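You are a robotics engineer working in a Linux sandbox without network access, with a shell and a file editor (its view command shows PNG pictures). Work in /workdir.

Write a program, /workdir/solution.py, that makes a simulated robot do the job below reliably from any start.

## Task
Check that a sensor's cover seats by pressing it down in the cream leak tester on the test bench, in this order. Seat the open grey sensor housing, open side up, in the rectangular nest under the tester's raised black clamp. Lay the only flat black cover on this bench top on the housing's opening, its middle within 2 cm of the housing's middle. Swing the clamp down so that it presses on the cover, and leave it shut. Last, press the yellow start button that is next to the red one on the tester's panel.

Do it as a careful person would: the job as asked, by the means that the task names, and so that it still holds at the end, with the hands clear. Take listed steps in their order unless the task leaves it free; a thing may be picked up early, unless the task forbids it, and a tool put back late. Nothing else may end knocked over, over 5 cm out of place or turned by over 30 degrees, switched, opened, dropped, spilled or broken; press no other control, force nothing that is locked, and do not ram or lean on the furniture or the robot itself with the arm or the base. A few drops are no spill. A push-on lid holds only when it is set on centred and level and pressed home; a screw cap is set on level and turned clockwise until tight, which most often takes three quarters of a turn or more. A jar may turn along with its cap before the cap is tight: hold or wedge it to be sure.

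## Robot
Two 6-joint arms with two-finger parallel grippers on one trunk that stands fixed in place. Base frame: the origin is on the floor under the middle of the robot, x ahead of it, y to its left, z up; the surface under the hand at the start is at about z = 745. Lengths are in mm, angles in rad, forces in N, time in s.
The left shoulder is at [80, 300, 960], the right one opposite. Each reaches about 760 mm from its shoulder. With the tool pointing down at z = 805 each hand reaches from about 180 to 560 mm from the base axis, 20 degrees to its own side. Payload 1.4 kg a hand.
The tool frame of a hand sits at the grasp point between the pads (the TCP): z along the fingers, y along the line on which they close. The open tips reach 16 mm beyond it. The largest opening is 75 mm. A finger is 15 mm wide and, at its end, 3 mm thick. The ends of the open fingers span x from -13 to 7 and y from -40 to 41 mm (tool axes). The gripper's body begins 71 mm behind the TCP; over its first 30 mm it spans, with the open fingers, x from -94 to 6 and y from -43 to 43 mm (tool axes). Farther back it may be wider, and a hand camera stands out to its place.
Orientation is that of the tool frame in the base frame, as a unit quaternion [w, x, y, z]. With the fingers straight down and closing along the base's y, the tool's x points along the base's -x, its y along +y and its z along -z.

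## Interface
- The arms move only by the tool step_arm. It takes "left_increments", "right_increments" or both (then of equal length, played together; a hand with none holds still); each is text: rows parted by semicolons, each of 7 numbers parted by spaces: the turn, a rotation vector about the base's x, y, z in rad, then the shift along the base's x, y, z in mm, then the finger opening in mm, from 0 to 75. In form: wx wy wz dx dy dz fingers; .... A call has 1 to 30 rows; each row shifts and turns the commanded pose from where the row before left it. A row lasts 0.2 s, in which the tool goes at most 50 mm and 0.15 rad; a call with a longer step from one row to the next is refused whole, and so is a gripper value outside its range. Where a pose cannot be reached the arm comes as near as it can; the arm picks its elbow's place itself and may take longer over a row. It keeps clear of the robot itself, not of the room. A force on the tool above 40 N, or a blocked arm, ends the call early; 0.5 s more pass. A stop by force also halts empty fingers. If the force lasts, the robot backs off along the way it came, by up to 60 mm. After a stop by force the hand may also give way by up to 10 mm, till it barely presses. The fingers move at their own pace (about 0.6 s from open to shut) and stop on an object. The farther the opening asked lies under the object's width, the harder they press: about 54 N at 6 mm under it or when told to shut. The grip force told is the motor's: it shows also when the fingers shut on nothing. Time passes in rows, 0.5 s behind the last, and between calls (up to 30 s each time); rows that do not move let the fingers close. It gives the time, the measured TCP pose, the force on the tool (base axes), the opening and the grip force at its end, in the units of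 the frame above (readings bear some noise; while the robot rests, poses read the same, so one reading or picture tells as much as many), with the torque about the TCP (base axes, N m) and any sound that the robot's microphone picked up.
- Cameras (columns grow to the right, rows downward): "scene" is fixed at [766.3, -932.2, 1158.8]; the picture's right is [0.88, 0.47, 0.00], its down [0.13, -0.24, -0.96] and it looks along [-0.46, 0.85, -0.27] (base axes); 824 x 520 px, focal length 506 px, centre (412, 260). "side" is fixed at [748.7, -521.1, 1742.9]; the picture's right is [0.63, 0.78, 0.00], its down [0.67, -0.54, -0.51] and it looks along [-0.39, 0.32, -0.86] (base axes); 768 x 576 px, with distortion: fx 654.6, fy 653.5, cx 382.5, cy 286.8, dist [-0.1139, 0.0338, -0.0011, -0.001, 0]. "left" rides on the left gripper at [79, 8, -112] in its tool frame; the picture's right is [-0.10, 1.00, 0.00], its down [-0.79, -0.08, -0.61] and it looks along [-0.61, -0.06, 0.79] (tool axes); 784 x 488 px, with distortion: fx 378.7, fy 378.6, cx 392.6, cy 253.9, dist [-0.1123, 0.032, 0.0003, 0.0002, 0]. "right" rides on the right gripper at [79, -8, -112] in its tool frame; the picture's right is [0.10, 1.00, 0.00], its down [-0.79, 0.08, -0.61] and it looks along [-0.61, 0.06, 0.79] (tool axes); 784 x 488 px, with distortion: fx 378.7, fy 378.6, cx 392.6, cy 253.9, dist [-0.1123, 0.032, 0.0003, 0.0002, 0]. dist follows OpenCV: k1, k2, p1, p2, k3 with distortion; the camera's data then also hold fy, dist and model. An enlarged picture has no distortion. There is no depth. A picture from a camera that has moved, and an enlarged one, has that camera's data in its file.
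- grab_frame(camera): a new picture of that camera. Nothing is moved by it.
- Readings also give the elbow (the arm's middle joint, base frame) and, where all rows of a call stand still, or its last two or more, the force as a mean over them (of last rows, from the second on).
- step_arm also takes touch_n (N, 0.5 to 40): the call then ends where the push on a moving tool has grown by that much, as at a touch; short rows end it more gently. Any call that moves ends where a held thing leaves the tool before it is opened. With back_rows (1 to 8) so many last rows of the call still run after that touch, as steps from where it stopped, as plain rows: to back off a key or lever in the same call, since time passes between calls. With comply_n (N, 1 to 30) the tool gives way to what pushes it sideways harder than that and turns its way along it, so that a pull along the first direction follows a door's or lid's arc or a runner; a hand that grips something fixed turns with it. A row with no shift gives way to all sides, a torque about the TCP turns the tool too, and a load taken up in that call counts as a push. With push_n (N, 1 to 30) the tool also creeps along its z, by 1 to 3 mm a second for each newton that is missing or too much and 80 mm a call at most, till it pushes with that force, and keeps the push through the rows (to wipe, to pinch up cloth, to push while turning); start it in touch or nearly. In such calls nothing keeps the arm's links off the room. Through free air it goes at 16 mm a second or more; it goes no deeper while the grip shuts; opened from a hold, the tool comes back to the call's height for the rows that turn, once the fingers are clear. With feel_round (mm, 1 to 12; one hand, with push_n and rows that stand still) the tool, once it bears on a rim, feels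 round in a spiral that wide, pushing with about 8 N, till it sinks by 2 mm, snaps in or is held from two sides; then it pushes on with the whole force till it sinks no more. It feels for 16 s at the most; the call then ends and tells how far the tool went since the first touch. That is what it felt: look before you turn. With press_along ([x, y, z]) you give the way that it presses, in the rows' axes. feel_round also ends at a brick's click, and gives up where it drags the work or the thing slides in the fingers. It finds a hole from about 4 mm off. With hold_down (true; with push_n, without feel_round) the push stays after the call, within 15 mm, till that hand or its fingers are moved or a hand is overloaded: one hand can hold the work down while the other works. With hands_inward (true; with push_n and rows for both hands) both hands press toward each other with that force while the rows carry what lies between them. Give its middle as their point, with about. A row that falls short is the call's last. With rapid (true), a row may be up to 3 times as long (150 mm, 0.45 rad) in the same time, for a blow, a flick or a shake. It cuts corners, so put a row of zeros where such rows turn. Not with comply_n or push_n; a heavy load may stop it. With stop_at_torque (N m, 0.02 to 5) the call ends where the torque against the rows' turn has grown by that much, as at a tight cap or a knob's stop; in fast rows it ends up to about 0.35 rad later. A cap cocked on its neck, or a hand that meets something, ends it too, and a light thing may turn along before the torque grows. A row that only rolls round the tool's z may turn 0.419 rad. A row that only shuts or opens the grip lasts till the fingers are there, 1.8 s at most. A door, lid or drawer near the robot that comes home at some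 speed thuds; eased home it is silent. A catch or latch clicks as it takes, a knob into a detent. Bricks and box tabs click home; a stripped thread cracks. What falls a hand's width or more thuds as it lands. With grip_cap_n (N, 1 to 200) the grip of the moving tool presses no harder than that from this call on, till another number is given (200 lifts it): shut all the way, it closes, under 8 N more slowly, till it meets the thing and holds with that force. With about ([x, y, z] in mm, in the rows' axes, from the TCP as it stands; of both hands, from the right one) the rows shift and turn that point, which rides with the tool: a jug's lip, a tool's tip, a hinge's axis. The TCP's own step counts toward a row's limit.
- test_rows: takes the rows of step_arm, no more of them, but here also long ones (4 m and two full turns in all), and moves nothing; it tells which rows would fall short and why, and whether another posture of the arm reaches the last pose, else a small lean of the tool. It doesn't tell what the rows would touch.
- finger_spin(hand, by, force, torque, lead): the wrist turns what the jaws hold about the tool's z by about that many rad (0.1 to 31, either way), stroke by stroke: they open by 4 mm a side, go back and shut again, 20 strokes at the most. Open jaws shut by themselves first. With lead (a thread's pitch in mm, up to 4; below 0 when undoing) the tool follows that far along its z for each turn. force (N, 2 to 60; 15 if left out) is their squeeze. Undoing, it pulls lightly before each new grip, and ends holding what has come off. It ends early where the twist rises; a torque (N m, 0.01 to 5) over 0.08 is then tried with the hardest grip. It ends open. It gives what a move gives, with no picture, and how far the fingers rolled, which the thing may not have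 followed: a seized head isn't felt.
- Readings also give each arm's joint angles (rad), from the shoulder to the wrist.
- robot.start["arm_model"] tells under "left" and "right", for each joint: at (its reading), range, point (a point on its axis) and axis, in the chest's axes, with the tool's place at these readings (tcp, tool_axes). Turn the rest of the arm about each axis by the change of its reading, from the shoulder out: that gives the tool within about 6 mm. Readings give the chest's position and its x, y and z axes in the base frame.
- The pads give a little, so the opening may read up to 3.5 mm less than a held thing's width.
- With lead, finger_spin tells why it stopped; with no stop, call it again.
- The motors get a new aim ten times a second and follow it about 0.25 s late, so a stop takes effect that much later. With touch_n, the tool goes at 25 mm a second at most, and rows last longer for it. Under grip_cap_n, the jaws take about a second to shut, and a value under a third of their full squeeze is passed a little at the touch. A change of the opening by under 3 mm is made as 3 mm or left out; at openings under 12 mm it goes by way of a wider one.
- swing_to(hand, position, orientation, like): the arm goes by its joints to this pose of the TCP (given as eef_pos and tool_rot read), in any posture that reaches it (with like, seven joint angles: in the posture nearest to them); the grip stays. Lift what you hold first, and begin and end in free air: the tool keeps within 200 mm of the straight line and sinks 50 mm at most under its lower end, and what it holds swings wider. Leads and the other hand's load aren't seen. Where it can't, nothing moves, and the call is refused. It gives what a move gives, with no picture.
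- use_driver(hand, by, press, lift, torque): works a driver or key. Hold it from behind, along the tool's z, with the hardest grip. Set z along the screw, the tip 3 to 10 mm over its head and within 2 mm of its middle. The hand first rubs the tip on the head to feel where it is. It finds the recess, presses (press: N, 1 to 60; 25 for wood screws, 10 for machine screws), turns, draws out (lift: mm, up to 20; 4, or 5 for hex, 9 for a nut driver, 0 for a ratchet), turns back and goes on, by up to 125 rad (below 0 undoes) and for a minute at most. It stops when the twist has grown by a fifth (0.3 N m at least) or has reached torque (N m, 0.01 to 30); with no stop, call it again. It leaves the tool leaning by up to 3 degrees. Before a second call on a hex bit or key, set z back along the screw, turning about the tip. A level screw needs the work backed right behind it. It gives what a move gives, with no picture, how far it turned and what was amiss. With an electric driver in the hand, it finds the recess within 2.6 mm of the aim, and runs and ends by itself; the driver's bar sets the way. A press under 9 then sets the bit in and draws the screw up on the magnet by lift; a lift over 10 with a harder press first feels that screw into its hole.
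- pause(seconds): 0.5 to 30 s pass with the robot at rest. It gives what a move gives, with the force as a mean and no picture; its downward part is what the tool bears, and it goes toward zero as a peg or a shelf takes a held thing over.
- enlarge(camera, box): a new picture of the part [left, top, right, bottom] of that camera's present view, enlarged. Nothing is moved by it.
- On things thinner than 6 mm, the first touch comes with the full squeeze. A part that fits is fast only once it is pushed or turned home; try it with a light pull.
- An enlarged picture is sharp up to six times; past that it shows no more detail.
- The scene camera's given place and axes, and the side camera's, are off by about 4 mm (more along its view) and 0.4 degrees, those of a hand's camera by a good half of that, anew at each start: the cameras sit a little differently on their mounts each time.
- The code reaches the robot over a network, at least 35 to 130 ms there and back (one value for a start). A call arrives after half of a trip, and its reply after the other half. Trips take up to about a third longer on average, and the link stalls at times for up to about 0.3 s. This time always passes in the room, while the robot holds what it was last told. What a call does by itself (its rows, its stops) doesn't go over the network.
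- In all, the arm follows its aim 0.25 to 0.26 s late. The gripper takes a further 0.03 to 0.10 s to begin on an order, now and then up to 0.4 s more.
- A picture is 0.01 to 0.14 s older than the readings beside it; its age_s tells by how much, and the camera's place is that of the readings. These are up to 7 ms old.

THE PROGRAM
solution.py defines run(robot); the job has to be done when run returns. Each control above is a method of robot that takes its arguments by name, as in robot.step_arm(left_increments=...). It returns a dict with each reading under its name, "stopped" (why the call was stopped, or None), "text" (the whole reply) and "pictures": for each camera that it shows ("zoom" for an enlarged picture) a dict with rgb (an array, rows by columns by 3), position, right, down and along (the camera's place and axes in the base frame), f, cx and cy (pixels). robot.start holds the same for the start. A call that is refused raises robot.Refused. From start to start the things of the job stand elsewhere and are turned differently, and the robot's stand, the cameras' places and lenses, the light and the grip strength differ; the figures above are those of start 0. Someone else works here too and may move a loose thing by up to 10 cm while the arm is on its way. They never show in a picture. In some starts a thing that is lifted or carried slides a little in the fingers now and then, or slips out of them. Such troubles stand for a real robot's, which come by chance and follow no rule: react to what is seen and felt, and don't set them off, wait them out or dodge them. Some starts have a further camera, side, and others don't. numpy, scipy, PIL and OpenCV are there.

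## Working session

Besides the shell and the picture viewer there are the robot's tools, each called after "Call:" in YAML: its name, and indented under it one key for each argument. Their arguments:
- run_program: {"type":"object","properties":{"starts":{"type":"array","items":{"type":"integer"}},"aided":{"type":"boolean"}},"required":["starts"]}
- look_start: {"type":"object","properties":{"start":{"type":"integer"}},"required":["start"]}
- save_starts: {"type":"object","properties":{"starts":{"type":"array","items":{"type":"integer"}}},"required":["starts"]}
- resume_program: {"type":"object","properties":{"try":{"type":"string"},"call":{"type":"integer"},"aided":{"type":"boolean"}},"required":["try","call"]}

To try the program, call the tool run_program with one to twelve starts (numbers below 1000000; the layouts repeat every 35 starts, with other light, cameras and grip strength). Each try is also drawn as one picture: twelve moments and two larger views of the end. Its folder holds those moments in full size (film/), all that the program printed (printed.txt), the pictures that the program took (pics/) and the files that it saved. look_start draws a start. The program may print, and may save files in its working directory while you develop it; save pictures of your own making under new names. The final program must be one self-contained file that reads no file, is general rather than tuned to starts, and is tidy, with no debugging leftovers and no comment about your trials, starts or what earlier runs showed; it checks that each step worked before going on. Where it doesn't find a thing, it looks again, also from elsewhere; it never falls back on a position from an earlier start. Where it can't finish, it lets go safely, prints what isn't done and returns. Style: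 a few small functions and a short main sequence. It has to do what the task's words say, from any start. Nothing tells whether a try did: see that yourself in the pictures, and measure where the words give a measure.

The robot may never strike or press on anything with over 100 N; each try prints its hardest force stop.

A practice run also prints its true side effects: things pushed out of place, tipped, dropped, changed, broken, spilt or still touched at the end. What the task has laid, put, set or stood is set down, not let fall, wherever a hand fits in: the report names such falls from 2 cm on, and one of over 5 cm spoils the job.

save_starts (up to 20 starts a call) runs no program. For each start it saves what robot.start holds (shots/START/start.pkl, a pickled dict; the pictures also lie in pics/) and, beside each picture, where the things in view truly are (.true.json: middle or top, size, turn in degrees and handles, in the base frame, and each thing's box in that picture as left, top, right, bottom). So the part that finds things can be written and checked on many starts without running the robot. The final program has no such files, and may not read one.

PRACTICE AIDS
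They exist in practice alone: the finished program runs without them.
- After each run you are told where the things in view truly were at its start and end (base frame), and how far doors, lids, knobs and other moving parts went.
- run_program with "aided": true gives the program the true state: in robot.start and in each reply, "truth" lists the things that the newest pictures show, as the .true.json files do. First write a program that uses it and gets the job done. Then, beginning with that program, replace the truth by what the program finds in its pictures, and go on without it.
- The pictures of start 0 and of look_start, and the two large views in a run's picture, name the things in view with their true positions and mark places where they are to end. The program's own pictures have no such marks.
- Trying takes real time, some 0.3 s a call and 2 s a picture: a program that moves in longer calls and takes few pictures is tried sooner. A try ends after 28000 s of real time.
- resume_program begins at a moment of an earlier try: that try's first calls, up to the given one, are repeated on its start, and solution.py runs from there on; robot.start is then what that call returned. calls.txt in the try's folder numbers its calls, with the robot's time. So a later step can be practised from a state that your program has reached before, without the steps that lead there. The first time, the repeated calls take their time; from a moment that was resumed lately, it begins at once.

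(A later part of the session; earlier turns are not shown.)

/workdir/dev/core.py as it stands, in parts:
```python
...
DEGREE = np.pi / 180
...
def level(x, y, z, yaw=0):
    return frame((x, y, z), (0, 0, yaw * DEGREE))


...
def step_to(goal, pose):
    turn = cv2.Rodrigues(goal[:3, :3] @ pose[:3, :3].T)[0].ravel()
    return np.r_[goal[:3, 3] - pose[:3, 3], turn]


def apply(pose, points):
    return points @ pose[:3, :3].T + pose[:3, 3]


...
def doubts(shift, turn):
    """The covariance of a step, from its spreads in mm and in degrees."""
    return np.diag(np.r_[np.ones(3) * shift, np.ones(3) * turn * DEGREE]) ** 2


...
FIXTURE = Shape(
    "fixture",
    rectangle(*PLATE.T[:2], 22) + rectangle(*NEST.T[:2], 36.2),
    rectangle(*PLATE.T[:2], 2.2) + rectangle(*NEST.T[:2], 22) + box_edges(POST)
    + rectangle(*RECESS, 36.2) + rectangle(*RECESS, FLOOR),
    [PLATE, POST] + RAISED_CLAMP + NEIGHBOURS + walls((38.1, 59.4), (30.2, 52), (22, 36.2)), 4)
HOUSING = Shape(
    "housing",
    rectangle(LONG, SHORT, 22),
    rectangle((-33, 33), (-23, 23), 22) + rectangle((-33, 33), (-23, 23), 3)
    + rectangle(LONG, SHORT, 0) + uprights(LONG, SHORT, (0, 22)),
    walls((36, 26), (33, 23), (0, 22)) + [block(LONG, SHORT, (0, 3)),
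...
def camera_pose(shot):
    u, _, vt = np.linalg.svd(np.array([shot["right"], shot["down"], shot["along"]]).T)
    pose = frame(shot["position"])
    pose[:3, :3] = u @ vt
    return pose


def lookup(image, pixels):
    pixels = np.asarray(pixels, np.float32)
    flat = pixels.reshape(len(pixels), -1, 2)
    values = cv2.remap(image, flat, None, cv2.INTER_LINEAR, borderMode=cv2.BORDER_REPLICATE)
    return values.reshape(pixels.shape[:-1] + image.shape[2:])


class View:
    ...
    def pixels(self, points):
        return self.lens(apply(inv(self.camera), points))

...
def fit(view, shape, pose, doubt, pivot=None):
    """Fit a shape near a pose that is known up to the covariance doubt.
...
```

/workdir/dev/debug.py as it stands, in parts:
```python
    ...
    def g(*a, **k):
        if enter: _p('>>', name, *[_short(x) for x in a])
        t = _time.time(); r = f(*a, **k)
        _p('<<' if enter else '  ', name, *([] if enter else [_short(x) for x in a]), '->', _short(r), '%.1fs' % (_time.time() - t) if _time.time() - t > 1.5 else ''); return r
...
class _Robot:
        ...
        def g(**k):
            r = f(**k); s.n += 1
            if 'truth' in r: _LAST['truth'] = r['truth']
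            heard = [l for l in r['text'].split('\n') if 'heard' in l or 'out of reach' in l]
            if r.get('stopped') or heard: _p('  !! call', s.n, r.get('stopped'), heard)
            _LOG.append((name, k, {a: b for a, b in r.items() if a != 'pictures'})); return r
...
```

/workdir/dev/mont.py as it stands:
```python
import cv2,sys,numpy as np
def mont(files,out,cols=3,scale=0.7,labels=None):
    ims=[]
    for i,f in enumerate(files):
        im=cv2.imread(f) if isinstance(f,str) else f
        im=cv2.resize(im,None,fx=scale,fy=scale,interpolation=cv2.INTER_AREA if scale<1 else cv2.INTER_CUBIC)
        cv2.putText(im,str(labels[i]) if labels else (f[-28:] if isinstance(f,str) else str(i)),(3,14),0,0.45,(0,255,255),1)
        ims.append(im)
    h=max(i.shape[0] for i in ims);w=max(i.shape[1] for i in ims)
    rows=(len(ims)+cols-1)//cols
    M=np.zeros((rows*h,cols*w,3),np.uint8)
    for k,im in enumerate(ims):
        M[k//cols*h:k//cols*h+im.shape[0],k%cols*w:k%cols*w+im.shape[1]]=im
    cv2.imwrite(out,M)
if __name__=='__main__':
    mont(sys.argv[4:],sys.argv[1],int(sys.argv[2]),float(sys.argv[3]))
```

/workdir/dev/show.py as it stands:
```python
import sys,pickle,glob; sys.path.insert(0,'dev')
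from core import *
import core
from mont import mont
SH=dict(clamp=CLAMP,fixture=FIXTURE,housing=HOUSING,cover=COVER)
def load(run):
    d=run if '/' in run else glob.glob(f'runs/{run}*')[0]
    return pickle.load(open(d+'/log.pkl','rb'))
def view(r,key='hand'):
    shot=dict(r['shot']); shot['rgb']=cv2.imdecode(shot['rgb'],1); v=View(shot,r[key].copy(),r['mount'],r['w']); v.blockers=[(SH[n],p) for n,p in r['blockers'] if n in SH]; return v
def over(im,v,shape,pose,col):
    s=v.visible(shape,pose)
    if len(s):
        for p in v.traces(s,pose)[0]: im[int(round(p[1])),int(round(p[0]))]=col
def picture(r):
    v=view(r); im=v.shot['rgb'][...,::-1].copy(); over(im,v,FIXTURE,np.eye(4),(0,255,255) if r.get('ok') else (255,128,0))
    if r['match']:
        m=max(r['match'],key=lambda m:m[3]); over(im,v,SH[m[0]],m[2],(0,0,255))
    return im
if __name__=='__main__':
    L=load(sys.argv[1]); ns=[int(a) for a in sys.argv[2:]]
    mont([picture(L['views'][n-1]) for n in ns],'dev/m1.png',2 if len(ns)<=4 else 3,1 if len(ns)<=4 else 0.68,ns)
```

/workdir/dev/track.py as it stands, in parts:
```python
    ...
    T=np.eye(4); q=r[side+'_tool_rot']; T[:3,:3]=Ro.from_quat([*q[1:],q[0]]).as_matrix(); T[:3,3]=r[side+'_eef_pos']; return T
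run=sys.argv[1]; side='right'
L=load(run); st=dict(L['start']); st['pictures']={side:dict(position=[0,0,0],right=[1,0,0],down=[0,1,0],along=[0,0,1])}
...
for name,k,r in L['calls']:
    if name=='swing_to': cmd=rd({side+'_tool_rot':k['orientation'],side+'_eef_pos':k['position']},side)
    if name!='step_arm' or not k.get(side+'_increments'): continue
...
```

View /workdir/dev/m2.png

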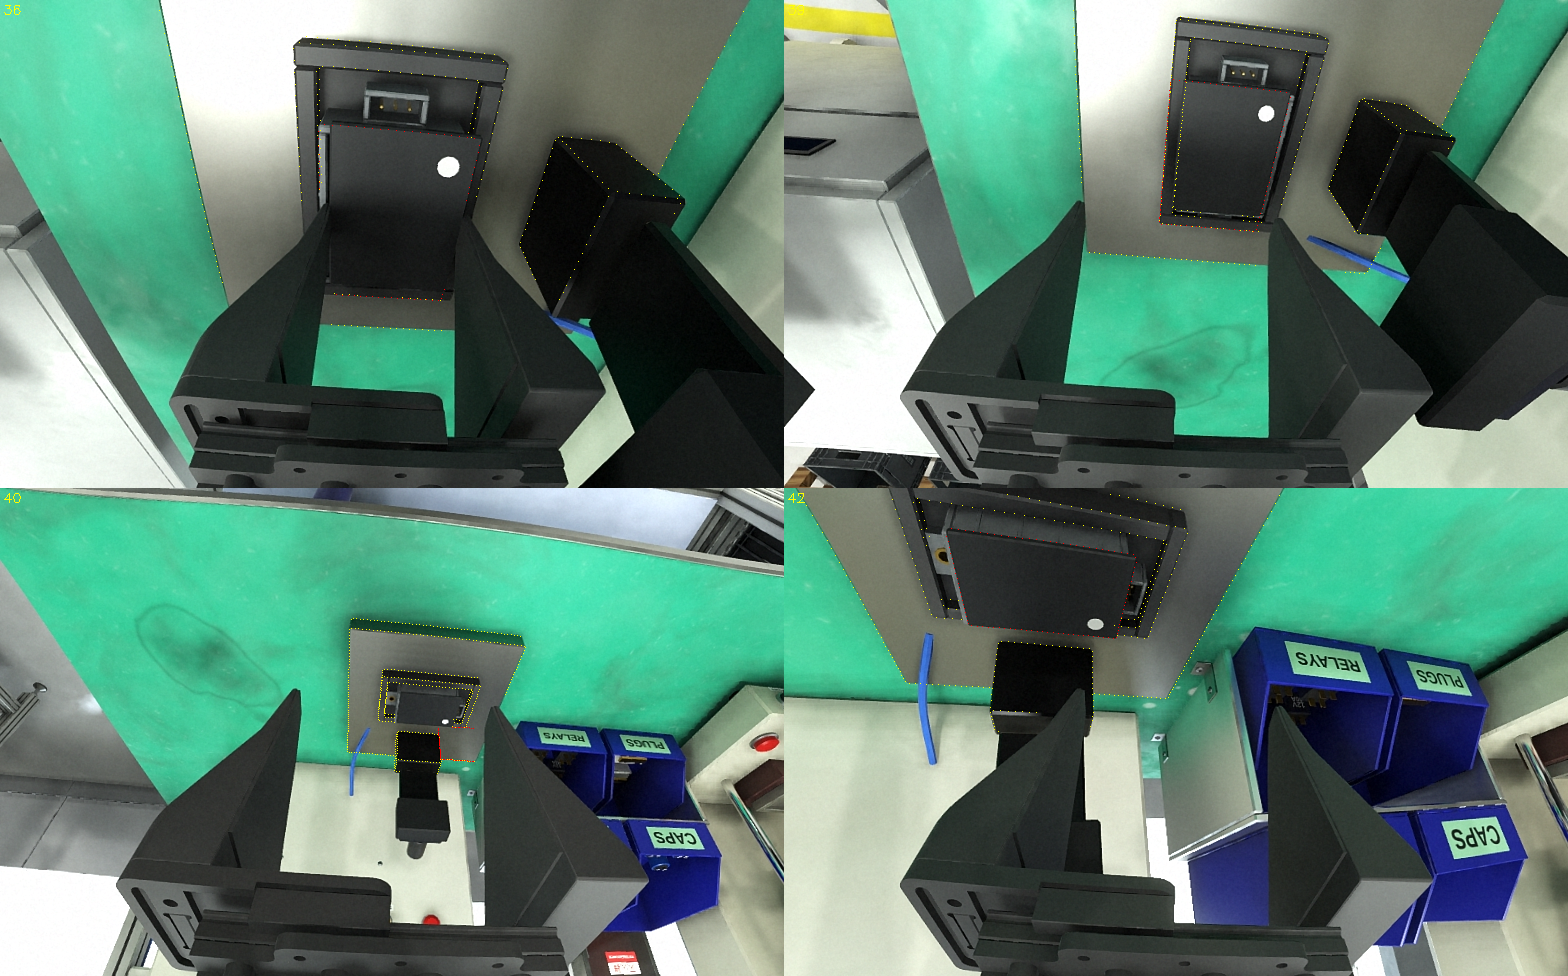

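View /workdir/dev/m1.png

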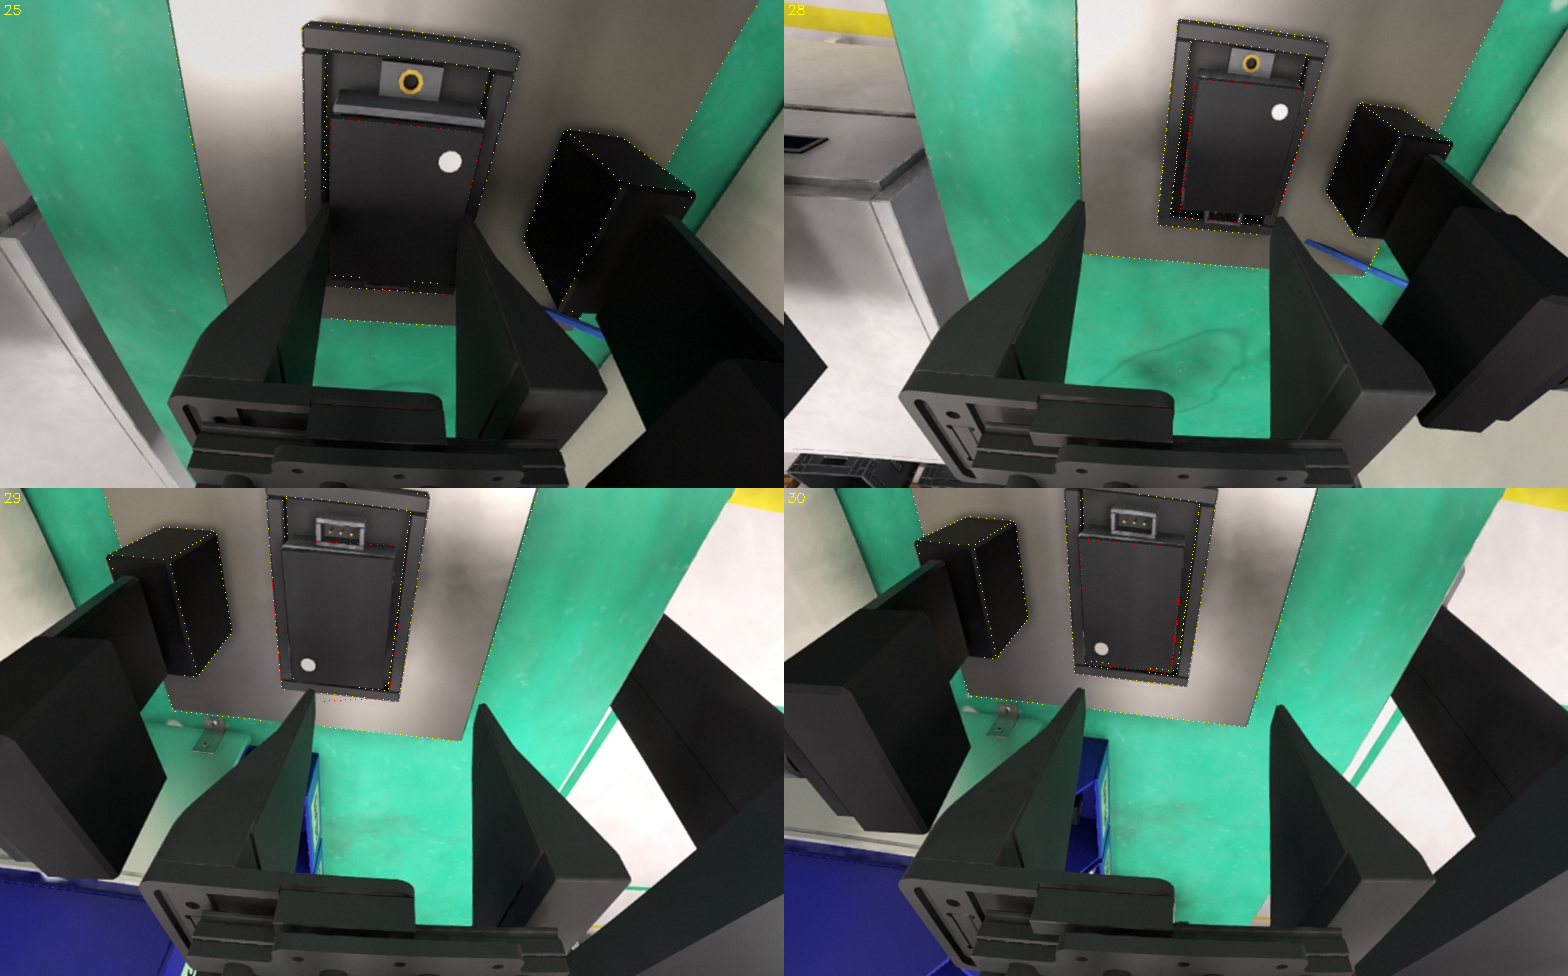

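```bash
cd /workdir && cat > dev/dot.py <<'EOF'
import sys; sys.path.insert(0,'dev')
from show import *
np.set_printoptions(precision=2,suppress=True)
tiles=[]
for run in ['014_start0','014_start1','014_start2','014_start3']:
    L=load(run)
    for r in L['views']:
        for m in r['match']:
            if m[0]=='cover' and m[3]>0.97 and abs(m[2][2,3])<20:
                v=view(r); pose=m[2]
                x,y=np.meshgrid(np.arange(-40,40,0.25),np.arange(-30,30,0.25)); P=np.dstack([x,y,np.full(x.shape,3.)])
                im=lookup(v.shot['rgb'],v.pixels(apply(pose,P))); g=im.mean(axis=2)
                inside=(abs(x)<33)&(abs(y)<24); bg=np.median(g[inside]); pk=g[inside].max(); b=inside&(g>(bg+pk)/2)
                print(run,r['n'],'dot',x[b].mean().round(1),y[b].mean().round(1),'r',(np.sqrt(b.sum()/np.pi)/4).round(2),'bg',bg.round(),'pk',pk.round())
EOF
python3 dev/dot.py; ls shots/0 shots/0/pics; python3 -c "
import json;d=json.load(open('/workdir/shots/0/pics/000_side.true.json'));print(str(d)[:900])"; grep -n -A12 "take left housing (-37.4" runs/014_start3/trace.txt | cut -c1-170; python3 dev/show.py 014_start3 6 7
```

```text
014_start0 1 dot 24.1 -16.1 r 4.34 bg 54.0 pk 237.0
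014_start0 19 dot 24.2 -16.1 r 4.04 bg 42.0 pk 237.0
014_start0 20 dot 24.1 -16.1 r 4.08 bg 38.0 pk 251.0
014_start0 21 dot 24.1 -16.1 r 4.07 bg 34.0 pk 221.0
014_start0 22 dot 24.0 -16.1 r 4.06 bg 34.0 pk 234.0
014_start1 13 dot 23.9 -16.3 r 4.08 bg 32.0 pk 191.0
014_start1 14 dot 24.1 -16.0 r 4.02 bg 33.0 pk 197.0
014_start1 15 dot 24.2 -16.1 r 4.01 bg 26.0 pk 172.0
014_start1 16 dot 24.1 -16.0 r 4.0 bg 25.0 pk 171.0
014_start1 17 dot 24.1 -16.1 r 4.0 bg 23.0 pk 185.0
014_start2 22 dot 23.9 -16.4 r 4.02 bg 49.0 pk 239.0
014_start2 23 dot 24.1 -16.0 r 3.99 bg 41.0 pk 238.0
014_start2 24 dot 24.0 -16.1 r 3.96 bg 33.0 pk 221.0
014_start2 25 dot 24.1 -16.1 r 4.0 bg 31.0 pk 218.0
014_start2 26 dot 24.1 -16.1 r 3.99 bg 28.0 pk 220.0
014_start2 38 dot -28.9 -10.9 r 7.93 bg 67.0 pk 80.0
014_start3 1 dot -24.2 15.9 r 4.1 bg 55.0 pk 255.0
014_start3 1 dot 24.2 -15.9 r 4.11 bg 55.0 pk 255.0
014_start3 28 dot -24.1 16.1 r 3.92 bg 36.0 pk 228.0
014_start3 29 dot -24.1 16.2 r 3.95 bg 31.0 pk 219.0
014_start3 30 dot -24.0 16.2 r 3.92 bg 29.0 pk 215.0
shots/0:
pics
start.pkl

shots/0/pics:
000_left.json
000_left.png
000_left.true.json
000_right.json
000_right.png
000_right.true.json
000_scene.json
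000_scene.png
000_scene.true.json
000_side.json
000_side.png
000_side.true.json
{'time_s': 0.0, 'things': [{'name': 'sensor housing', 'centre': [434.0, -16.0, 756.0], 'size': [96.0, 52.0, 22.0], 'yaw': -81.0, 'tilt': 0, 'foot_top_z': [745.0, 767.0], 'box': [472, 272, 522, 321]}, {'name': 'leak tester nest', 'top': [490.0, -200.0, 775.0], 'size': [102.0, 60.0], 'yaw': -90.0}, {'name': 'cover', 'centre': [438.0, -454.0, 746.0], 'size': [72.0, 52.0, 3.0], 'yaw': -12.0, 'tilt': 0, 'foot_top_z': [745.0, 748.0], 'box': [267, 427, 315, 482]}, {'name': 'leak tester clamp', 'centre': [563.0, -200.0, 900.0], 'handles': [[596.0, -200.0, 923.0]], 'moves': 'turns', 'axis': [0.0, 1.0, 0.0], 'pivot': [575.0, -200.0, 826.0], 'now': 85.0, 'shut_open': [0.0, 85.0], 'box': [454, 347, 508, 416]}, {'name': 'pin press power switch', 'centre': [408.0, 265.0, 787.0], 'handles': [[404.0, 265.0, 787.0]], 'moves': 'turns', 'axis': [1.0, 0.0, 0.0], 'pivot': [420.0, 265.0, 787.0], 'now': 0.0, '
56:>> take left housing (-37.4 270.4 1.0 | yaw 34.1 tilt 1.1) (-2.8 0.0 27.0 | yaw -0.0 tilt 10.0) []
57-     move l 1 (-40.2 269.2 101.7 | yaw 34.1 tilt 10.4) err [ 4.5 -2.6  6.5] 1.1 F [ 4. -1. -2.] w 75.0 t 55.6
58-  look v8 left (-44.6 271.8 95.2 | yaw 34.1 tilt 9.6) fix q 0.00
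59-    match housing (-39.5 269.6 0.8 | yaw 33.9 tilt 0.8) q 0.98 top 0.60 -0.48 in tool [12.7 -4.1 93.6]
60-     move l 2 (-42.1 268.3 46.6 | yaw 33.9 tilt 10.2) err [ 0.1  1.7 -2.2] 0.3 F [-1.  1.  2.] w 75.0 t 58.2
61-  look v9 left (-42.2 266.7 48.7 | yaw 34.1 tilt 10.5) fix q 0.00
62-    match housing (-40.9 270.5 0.0 | yaw 34.1 tilt 0.4) q 0.88 top 0.62 -0.79 in tool [ 5.7  3.2 48.4]
63-     move l 1 (-43.1 269.1 45.8 | yaw 34.1 tilt 9.6) err [ 1.2 -0.6  1.2] 0.3 F [-7.  3.  0.] w 75.0 t 59.8
64-     move l 1 (-43.1 269.1 27.0 | yaw 34.1 tilt 9.6) err [ 1.9 -0.5  1.8] 0.4 F [-6.  2.  3.] w 75.0 t 61.4
65-     move l 1 (-43.1 269.1 27.0 | yaw 34.1 tilt 9.6) err [ 1.  -0.1  3.4] 0.4 F [-6.  2.  1.] w 75.0 t 62.7
66-     move l 1 (-43.1 269.1 27.0 | yaw 34.1 tilt 9.6) err [ 1.9 -1.2  5.3] 0.4 F [ 6. -4. -1.] w 75.0 t 63.9
67-  look v10 left (-45.0 270.3 21.8 | yaw 34.2 tilt 9.3) fix q 0.00
68-    match housing (-38.6 272.6 0.9 | yaw 34.5 tilt 0.4) q 0.87 top 0.63 -1.05 in tool [-3.2 -1.8 21.7]
```

View /workdir/dev/m1.png

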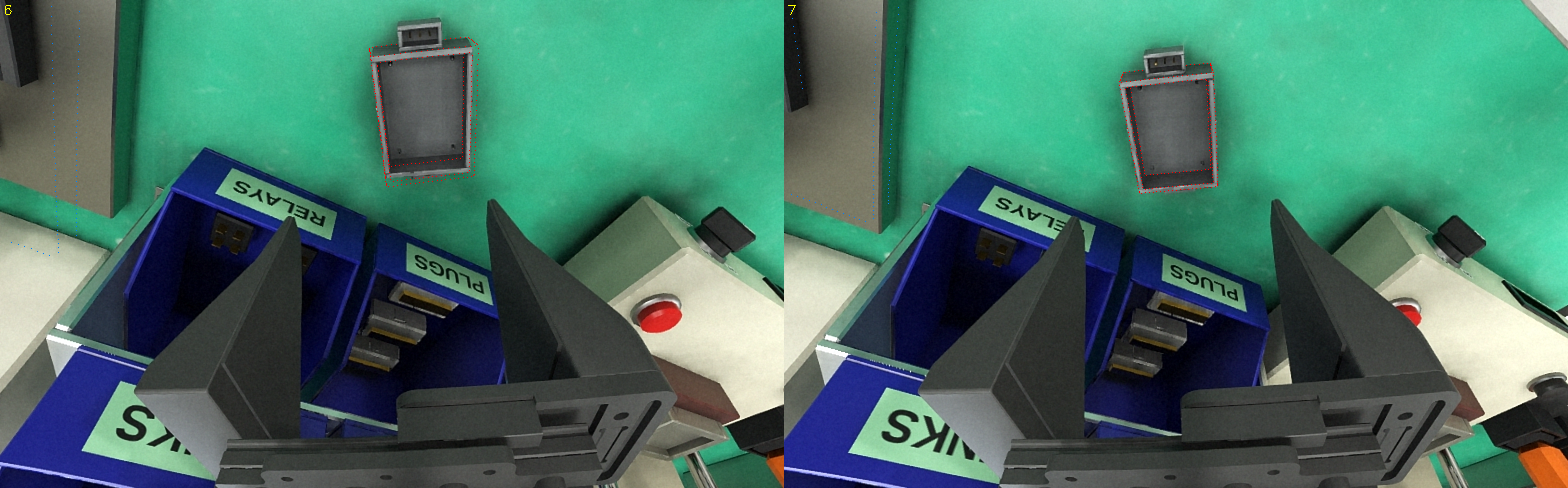

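```bash
cd /workdir && sed -n 28,56p runs/014_start3/trace.txt | cut -c1-220; sed -i "s/run=sys.argv\[1\]; side='right'/run=sys.argv[1]; side=sys.argv[4] if len(sys.argv)>4 else 'right'/; s/if name=='swing_to': /if name=='swing_to' and k['hand']==side: /" dev/track.py; python3 dev/track.py 014_start3 35 66 left
```

```text
>> search [right, left] housing v4 []
   find v4 housing -> (-43.5 266.4 6.4 | yaw 34.0 tilt 1.7) 2.4s
<< search -> (-43.5 266.4 6.4 | yaw 34.0 tilt 1.7) 2.4s
   lies_at (-43.5 266.4 6.4 | yaw 34.0 tilt 1.7) (0.0 0.0 30.0 | yaw 90.0 tilt 0.0) -> False 
   plan [right, left] housing (-43.5 266.4 6.4 | yaw 34.0 tilt 1.7) (0.0 0.0 30.0 | yaw 90.0 tilt 0.0) -> [left, (-0.0 0.0 26.0 | yaw -0.0 tilt 0.0), (-110.0 175.0 0.0 | yaw -60.0 tilt 0.0)] 
     move r 1 (-175.3 -158.1 182.6 | yaw 1.6 tilt 2.3) err [ 1.  -0.7  1.1] 0.3 F [ 3.  2. -0.] w 75.0 t 32.6
>> survey left
     move l 1 (-222.9 261.7 285.7 | yaw -30.0 tilt 12.0) err [-0.2 -0.4  1.4] 0.3 F [-3.  3. -3.] w 75.0 t 35.6
  look v5 left (-220.5 267.1 285.1 | yaw -29.7 tilt 15.6) fix q 0.96 corr [0.1 0.2 0.8] [ 0.   0.1 -0. ] play [-0.   0.1 -0.9] off [-0.  -0.2 -0.3 -2.8  0.8  0.1]
<< survey -> v5 7.8s
>> take left housing (-43.5 266.4 6.4 | yaw 34.0 tilt 1.7) (-0.0 0.0 26.0 | yaw -0.0 tilt 0.0) []
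     move l 1 (-43.4 265.6 107.4 | yaw 34.0 tilt 1.7) err [ 1.5 -0.6  2. ] 0.6 F [ 9. -4. -0.] w 75.0 t 41.5
  look v6 left (-44.9 266.2 105.3 | yaw 34.0 tilt 1.9) fix q 0.00
    match housing (-65.3 279.0 -4.1 | yaw 34.1 tilt 2.8) q 0.56 top 0.61 -0.36 in tool [ 12.3  19.3 109.6]
<< take -> False 10.3s
>> let_go left housing
     move l 1 (-44.9 266.2 120.3 | yaw 34.0 tilt 1.9) err [-11.3   2.3 -13. ] 5.5 F [10. -4.  1.] w 75.0 t 43.7
     move l 1 (-44.9 266.2 120.3 | yaw 34.0 tilt 1.9) err [ 3.1 -0.5 -0.8] 1.5 F [-3.  1. -1.] w 75.0 t 45.7
     move l 1 (-44.9 266.2 120.3 | yaw 34.0 tilt 1.9) err [ 4.3 -1.1  2.6] 0.6 F [-8.  3. -2.] w 75.0 t 47.2
     move l 2 (-44.9 266.2 136.0 | yaw 34.0 tilt 1.9) err [ 3.6 -2.2  4.3] 2.5 F [-2. -0. -2.] w 75.0 t 49.2
<< let_go -> None 13.1s
  look v7 left (-47.6 268.2 132.1 | yaw 34.1 tilt 3.1) fix q 0.00
    match housing (0.0 0.0 30.0 | yaw 90.0 tilt 0.0) q 0.00 top inf inf in tool [ 116.5 -247.2   99.7]
>> search [right, left] housing v7 []
   find v7 housing -> (-37.4 270.4 1.0 | yaw 34.1 tilt 1.1) 2.4s
<< search -> (-37.4 270.4 1.0 | yaw 34.1 tilt 1.1) 2.4s
   lies_at (-37.4 270.4 1.0 | yaw 34.1 tilt 1.1) (0.0 0.0 30.0 | yaw 90.0 tilt 0.0) -> False 
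   plan [right, left] housing (-37.4 270.4 1.0 | yaw 34.1 tilt 1.1) (0.0 0.0 30.0 | yaw 90.0 tilt 0.0) -> [left, (-2.8 0.0 27.0 | yaw -0.0 tilt 10.0), (-110.0 175.0 0.0 | yaw -60.0 tilt 0.0)] 
>> take left housing (-37.4 270.4 1.0 | yaw 34.1 tilt 1.1) (-2.8 0.0 27.0 | yaw -0.0 tilt 10.0) []
 35.6 12 q [ 34.5   9.7  82.2  76.0  90.6   3.9] lag [ 0.3  0.7 -0.8  0.7  0.5  0.4] cart [ 0.4 -1.1 -0.1] fk [-0.2  0.2 -0.0] [ 0.1  0.0 -0.0]
 41.5 14 q [ 19.4  68.6  27.7  87.5  91.1  52.7] lag [-0.2 -2.6  4.2 -2.3 -0.2  0.3] cart [ 0.5  0.8  4.6] fk [-0.3  0.4 -0.6] [-0.0  0.1 -0.0]
 43.7  5 q [ 19.2  62.7  32.5  83.1  90.9  52.9] lag [-0.0 -1.3  1.1 -0.4 -0.1  0.2] cart [ 0.1 -0.2  6.2] fk [-0.3  0.1 -0.1] [ 0.0  0.1  0.0]
 45.7  7 q [ 19.4  63.2  34.5  84.6  91.0  53.1] lag [-0.1  0.4 -1.0  0.5 -0.0 -0.1] cart [ 1.0 -0.6  1.6] fk [-0.0  0.6 -0.3] [ 0.0 -0.0  0.0]
 47.2  4 q [ 19.4  64.5  32.8  85.9  91.0  52.8] lag [-0.1 -0.1  0.3 -0.4  0.0 -0.1] cart [ 0.4 -0.1 -1.2] fk [ 0.2  0.7  0.3] [-0.0 -0.0  0.0]
 49.2  7 q [ 19.3  60.8  36.6  83.8  91.1  52.7] lag [-0.0  0.2 -1.7  0.8 -0.1  0.0] cart [ 1.7 -1.2  5.4] fk [ 0.6  0.2 -0.2] [ 0.0 -0.1 -0.0]
 50.4  3 q [ 19.3  60.8  36.5  83.7  91.1  52.7] lag [-0.0  0.2 -1.6  0.9 -0.1  0.0] cart [ 1.6 -1.2  5.3] fk [-0.1  0.5 -0.4] [-0.0  0.1 -0.0]
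 55.6  4 q [ 20.7  55.2  54.9  67.5  96.7  53.7] lag [ 0.3 -0.4 -1.3  0.3  0.5  0.4] cart [ 5.4 -3.7  9.2] fk [-0.4  0.5 -0.3] [ 0.0  0.0  0.1]
 58.2  8 q [ 21.3  57.8  60.6  58.3  97.3  54.3] lag [ 0.0  0.7  0.3 -0.3  0.2  0.0] cart [-2.4  0.7 -7.1] fk [ 0.6  0.3  0.5] [-0.1 -0.1 -0.0]
 59.8  3 q [ 21.0  58.5  60.3  59.0  97.2  54.2] lag [-0.0  0.9 -1.0  0.6 -0.1 -0.2] cart [-0.2 -0.3 -3.5] fk [ 0.0  0.5 -0.0] [ 0.0 -0.0 -0.0]
 61.4  5 q [ 21.0  60.3  61.4  56.3  97.0  53.8] lag [-0.1  0.9 -0.2 -0.0 -0.2 -0.0] cart [-1.7  0.6 -6.3] fk [ 0.1  0.3 -0.3] [ 0.1  0.0 -0.1]
 62.7  3 q [ 21.0  60.7  61.0  56.3  97.0  53.9] lag [-0.1  0.5 -0.2  0.1 -0.3  0.1] cart [-0.4 -0.1 -3.0] fk [-0.3  0.8 -0.4] [-0.0  0.1  0.1]
 63.9  3 q [ 20.9  60.6  61.6  55.9  96.9  54.0] lag [-0.1  0.2 -0.8  0.6 -0.2  0.1] cart [ 1.3 -0.6  1.6] fk [-0.0  0.1  0.2] [-0.1 -0.1 -0.0]
 65.9  5 q [ 20.9  59.8  59.8  58.6  96.9  53.9] lag [-0.1 -0.9 -0.1  0.2 -0.2  0.1] cart [ 1.8 -1.3  6.9] fk [ 0.3  0.4  0.8] [-0.0 -0.0  0.1]
```

```bash
cd /workdir && cat > dev/still.py <<'EOF'
import sys; sys.path.insert(0,'dev')
from show import *
np.set_printoptions(precision=1,suppress=True,linewidth=200)
for run in sys.argv[1:]:
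    L=load(run); C=L['calls']; out=[]
    for (n0,k0,r0),(n,k,r) in zip(C,C[1:]):
        if n=='grab_frame' and n0=='step_arm':
            s=k['camera']
            if s+'_joint angles' not in r: print(list(r)); break
            d=np.array(r[s+'_eef_pos'])-r0[s+'_eef_pos']; out.append((round(float(norm(d)),1),round(r['clock']-r0['clock'],1)))
    print(run,[o[0] for o in out]); print([o[1] for o in out][:10])
EOF
python3 dev/still.py 014_start0 014_start1 014_start2 014_start3; python3 - <<'EOF'
import pickle
L=pickle.load(open('/workdir/runs/014_start3/log.pkl','rb'))
for n,k,r in L['calls']:
    if n=='grab_frame': print(r['text'][:1200]); break
print(L['views'][5]['shot'].keys())
EOF
```

```text
['stopped', 'text', 'taken']
014_start0 []
[]
['stopped', 'text', 'taken']
014_start1 []
[]
['stopped', 'text', 'taken']
014_start2 []
[]
['stopped', 'text', 'taken']
014_start3 []
[]
taken
dict_keys(['position', 'right', 'down', 'along', 'f', 'cx', 'cy', 'fy', 'dist', 'model', 'age_s', 'rgb'])
```

```bash
cd /workdir && cat > dev/still.py <<'EOF'
import sys; sys.path.insert(0,'dev')
from show import *
from scipy.spatial.transform import Rotation as Ro
np.set_printoptions(precision=1,suppress=True,linewidth=200)
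def rd(r,side):
    T=np.eye(4); q=r[side+'_tool_rot']; T[:3,:3]=Ro.from_quat([*q[1:],q[0]]).as_matrix(); T[:3,3]=r[side+'_eef_pos']; return T
for run in sys.argv[1:]:
    L=load(run); C=L['calls']; out=[]; last=L['start']; i=0
    for n,k,r in C:
        if n=='grab_frame':
            v=L['views'][i]; i+=1; s=k['camera']
            e=step_to(camera_pose(v['shot'])@inv(v['mount']),rd(last,s)); out.append(round(float(norm(e[:3])),1))
        elif 'clock' in r: last=r
    print(run,out)
EOF
python3 dev/still.py 014_start0 014_start1 014_start2 014_start3
```

```text
014_start0 [0.5, 1.4, 1.1, 1.2, 1.5, 1.1, 1.2, 0.9, 1.3, 1.2, 1.0, 1.0, 1.1, 1.1, 1.1, 1.2, 0.9, 1.0, 0.7, 0.9, 1.0, 0.8, 1.4, 1.5, 1.5, 1.6, 1.6, 1.4, 1.4, 1.0, 0.9, 0.8, 1.1, 1.0, 1.7, 1.7, 1.8, 1.7, 1.8, 1.4, 1.8, 2.4, 2.0, 1.9, 1.6, 1.7, 1.5, 1.3, 1.7, 1.6, 1.2, 1.1, 1.1, 0.9]
014_start1 [0.5, 1.2, 1.3, 1.5, 1.3, 1.3, 1.3, 1.2, 1.5, 1.4, 0.8, 1.1, 0.2, 0.5, 0.8, 0.6, 0.4, 1.3, 1.3, 1.9, 1.5, 0.7, 0.4, 1.7, 1.2, 1.6]
014_start2 [0.6, 1.4, 0.9, 1.1, 0.8, 1.3, 0.8, 0.7, 0.8, 0.6, 2.0, 2.3, 2.1, 2.1, 1.5, 2.3, 1.5, 1.6, 1.7, 1.7, 1.8, 0.6, 1.9, 2.1, 2.1, 2.0, 1.4, 1.5, 1.5, 1.6, 1.5, 1.8, 1.6, 1.6, 1.7, 1.6, 1.9, 1.6, 0.6, 0.5]
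014_start3 [0.8, 0.6, 0.6, 0.6, 0.9, 2.0, 1.0, 1.3, 1.1, 1.1, 1.1, 1.2, 0.9, 1.1, 1.2, 1.3, 1.3, 1.2, 1.2, 1.2, 1.7, 1.1, 1.4, 1.6, 1.5, 1.9, 1.6, 0.5, 0.7, 1.0, 1.1, 1.4, 1.4, 2.0, 1.7, 1.9, 1.8, 1.9, 1.8, 0.3, 0.9, 1.0, 1.7, 1.6, 0.4, 0.5, 1.8, 1.9, 1.7, 1.7, 1.8, 1.4, 1.7, 1.7, 0.2, 1.0, 0.6]
```

```bash
cd /workdir && cat > dev/t2.py <<'EOF'
import sys; sys.path.insert(0,'dev')
from show import *
np.set_printoptions(precision=1,suppress=True,linewidth=200)
L=load('014_start3'); print([round(v['shot']['age_s'],2) for v in L['views']])
r=L['views'][5]; v=view(r)
true=level(-39.5,270.5,0.5,34.2)
p,_,q=fit(v,HOUSING,level(-65,279,0,34),doubts(8,5)); print(q,step_to(p,true)[:3],step_to(p,true)[3:]/DEGREE)
h=true@inv(p)@v.hand; e=step_to(h,v.hand); print(e[:3],e[3:]/DEGREE)
v.hand=h; f,_,q=fit(v,FIXTURE,np.eye(4),doubts(4,1),h[:3,3]); print(q)
for n,k,rr in L['calls']:
    if n=='step_arm' and 41<rr['clock']<44:
        print(k.get('left_increments').replace(';','\n')); print(rr['text'][:500])
EOF
python3 dev/t2.py
```

```text
[0.08, 0.1, 0.1, 0.1, 0.1, 0.09, 0.1, 0.09, 0.1, 0.08, 0.1, 0.08, 0.08, 0.1, 0.08, 0.1, 0.1, 0.09, 0.07, 0.09, 0.07, 0.09, 0.09, 0.08, 0.09, 0.1, 0.1, 0.08, 0.08, 0.1, 0.1, 0.1, 0.1, 0.08, 0.1, 0.07, 0.08, 0.1, 0.08, 0.08, 0.09, 0.09, 0.07, 0.1, 0.07, 0.09, 0.08, 0.08, 0.07, 0.09, 0.07, 0.09, 0.1, 0.1, 0.09, 0.09, 0.09]
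0.9729206449978441 [-25.1  10.9 -16.9] [1.6 4.1 0.2]
[16.3 -7.6 18.4] [-1.6 -4.1 -0.2]
0.0
-0.00050 -0.00274 0.01898 4.96832 0.87305 -4.29062 75.00000
 0.00699 0.00710 0.04121 6.40878 -0.15385 -6.54311 75.00000
 0.01058 0.01191 0.06642 10.32530 -0.25286 -10.53888 75.00000
 0.01272 0.01666 0.08835 13.72680 -0.34563 -14.00627 75.00000
 0.01310 0.02096 0.10592 16.44390 -0.42780 -16.77489 75.00000
 0.01451 0.02885 0.11822 17.21598 0.10833 -18.60705 75.00000
 0.00950 0.02621 0.12464 19.30795 -0.57255 -19.68114 75.00000
 -0.00447 0.03223 0.12447 18.48589 -2.40366 -19.55512 75.00000
 0.00300 0.02615 0.11878 18.42818 -0.59419 -18.70626 75.00000
 0.00006 0.02309 0.10667 16.54797 -0.53639 -16.81243 75.00000
 -0.00181 0.01880 0.08915 13.83132 -0.44796 -14.06787 75.00000
 -0.00540 0.00724 0.06760 9.92837 -0.15585 -10.92842 75.00000
 -0.02355 -0.02616 0.02591 15.52894 -3.26019 -11.42250 75.00000
 0.01731 0.01297 0.03077 -7.21356 4.33105 8.86108 75.00000
clock: 41.5
left_eef_pos: [495.7, 112.8, 850.0]
left_tool_rot: [-0.022, -0.286, 0.958, 0.027]
left_ft_force: [9.2, -3.8, -0.3]
left_moment: [0.02, 0.06, -0.02]
left_gripper_width: 75.0
left_grasp_force: 0.1
left_joint angles: [0.339, 1.197, 0.0, 0.483, 1.527, 1.59, 0.92]
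left_elbow: [311.1, 211.8, 1056.0]
right_eef_pos: [363.6, -301.9, 924.2]
right_tool_rot: [-0.007, -0.001, 1.0, -0.002]
right_ft_force: [2.7, 1.6, -0.1]
right_moment: [-0.02, -0.01, -0.06]
right_gripper_width: 75.0
right_grasp_fo
-0.02553 -0.07219 0.00078 12.06245 -4.19505 15.90627 75.00000
 -0.00188 -0.00451 0.00032 -0.16230 0.06226 3.49432 75.00000
 -0.00201 -0.00492 0.00040 -0.50993 0.18148 4.40587 75.00000
 -0.00167 -0.00408 0.00032 -0.41413 0.14734 3.55405 75.00000
 -0.00065 -0.00158 0.00013 -0.15860 0.05640 1.35514 75.00000
clock: 43.7
left_eef_pos: [506.9, 110.0, 877.1]
left_tool_rot: [0.016, -0.29, 0.957, -0.002]
left_ft_force: [10.2, -3.8, 0.6]
left_moment: [0.06, 0.01, 0.02]
left_gripper_width: 75.0
left_grasp_force: 0.0
left_joint angles: [0.335, 1.094, 0.0, 0.567, 1.45, 1.587, 0.923]
left_elbow: [300.1, 215.9, 1080.9]
right_eef_pos: [363.6, -302.0, 924.2]
right_tool_rot: [-0.007, -0.001, 1.0, -0.002]
right_ft_force: [2.9, -0.2, -0.2]
right_moment: [-0.05, -0.02, -0.04]
right_gripper_width: 75.0
right_grasp_fo
```

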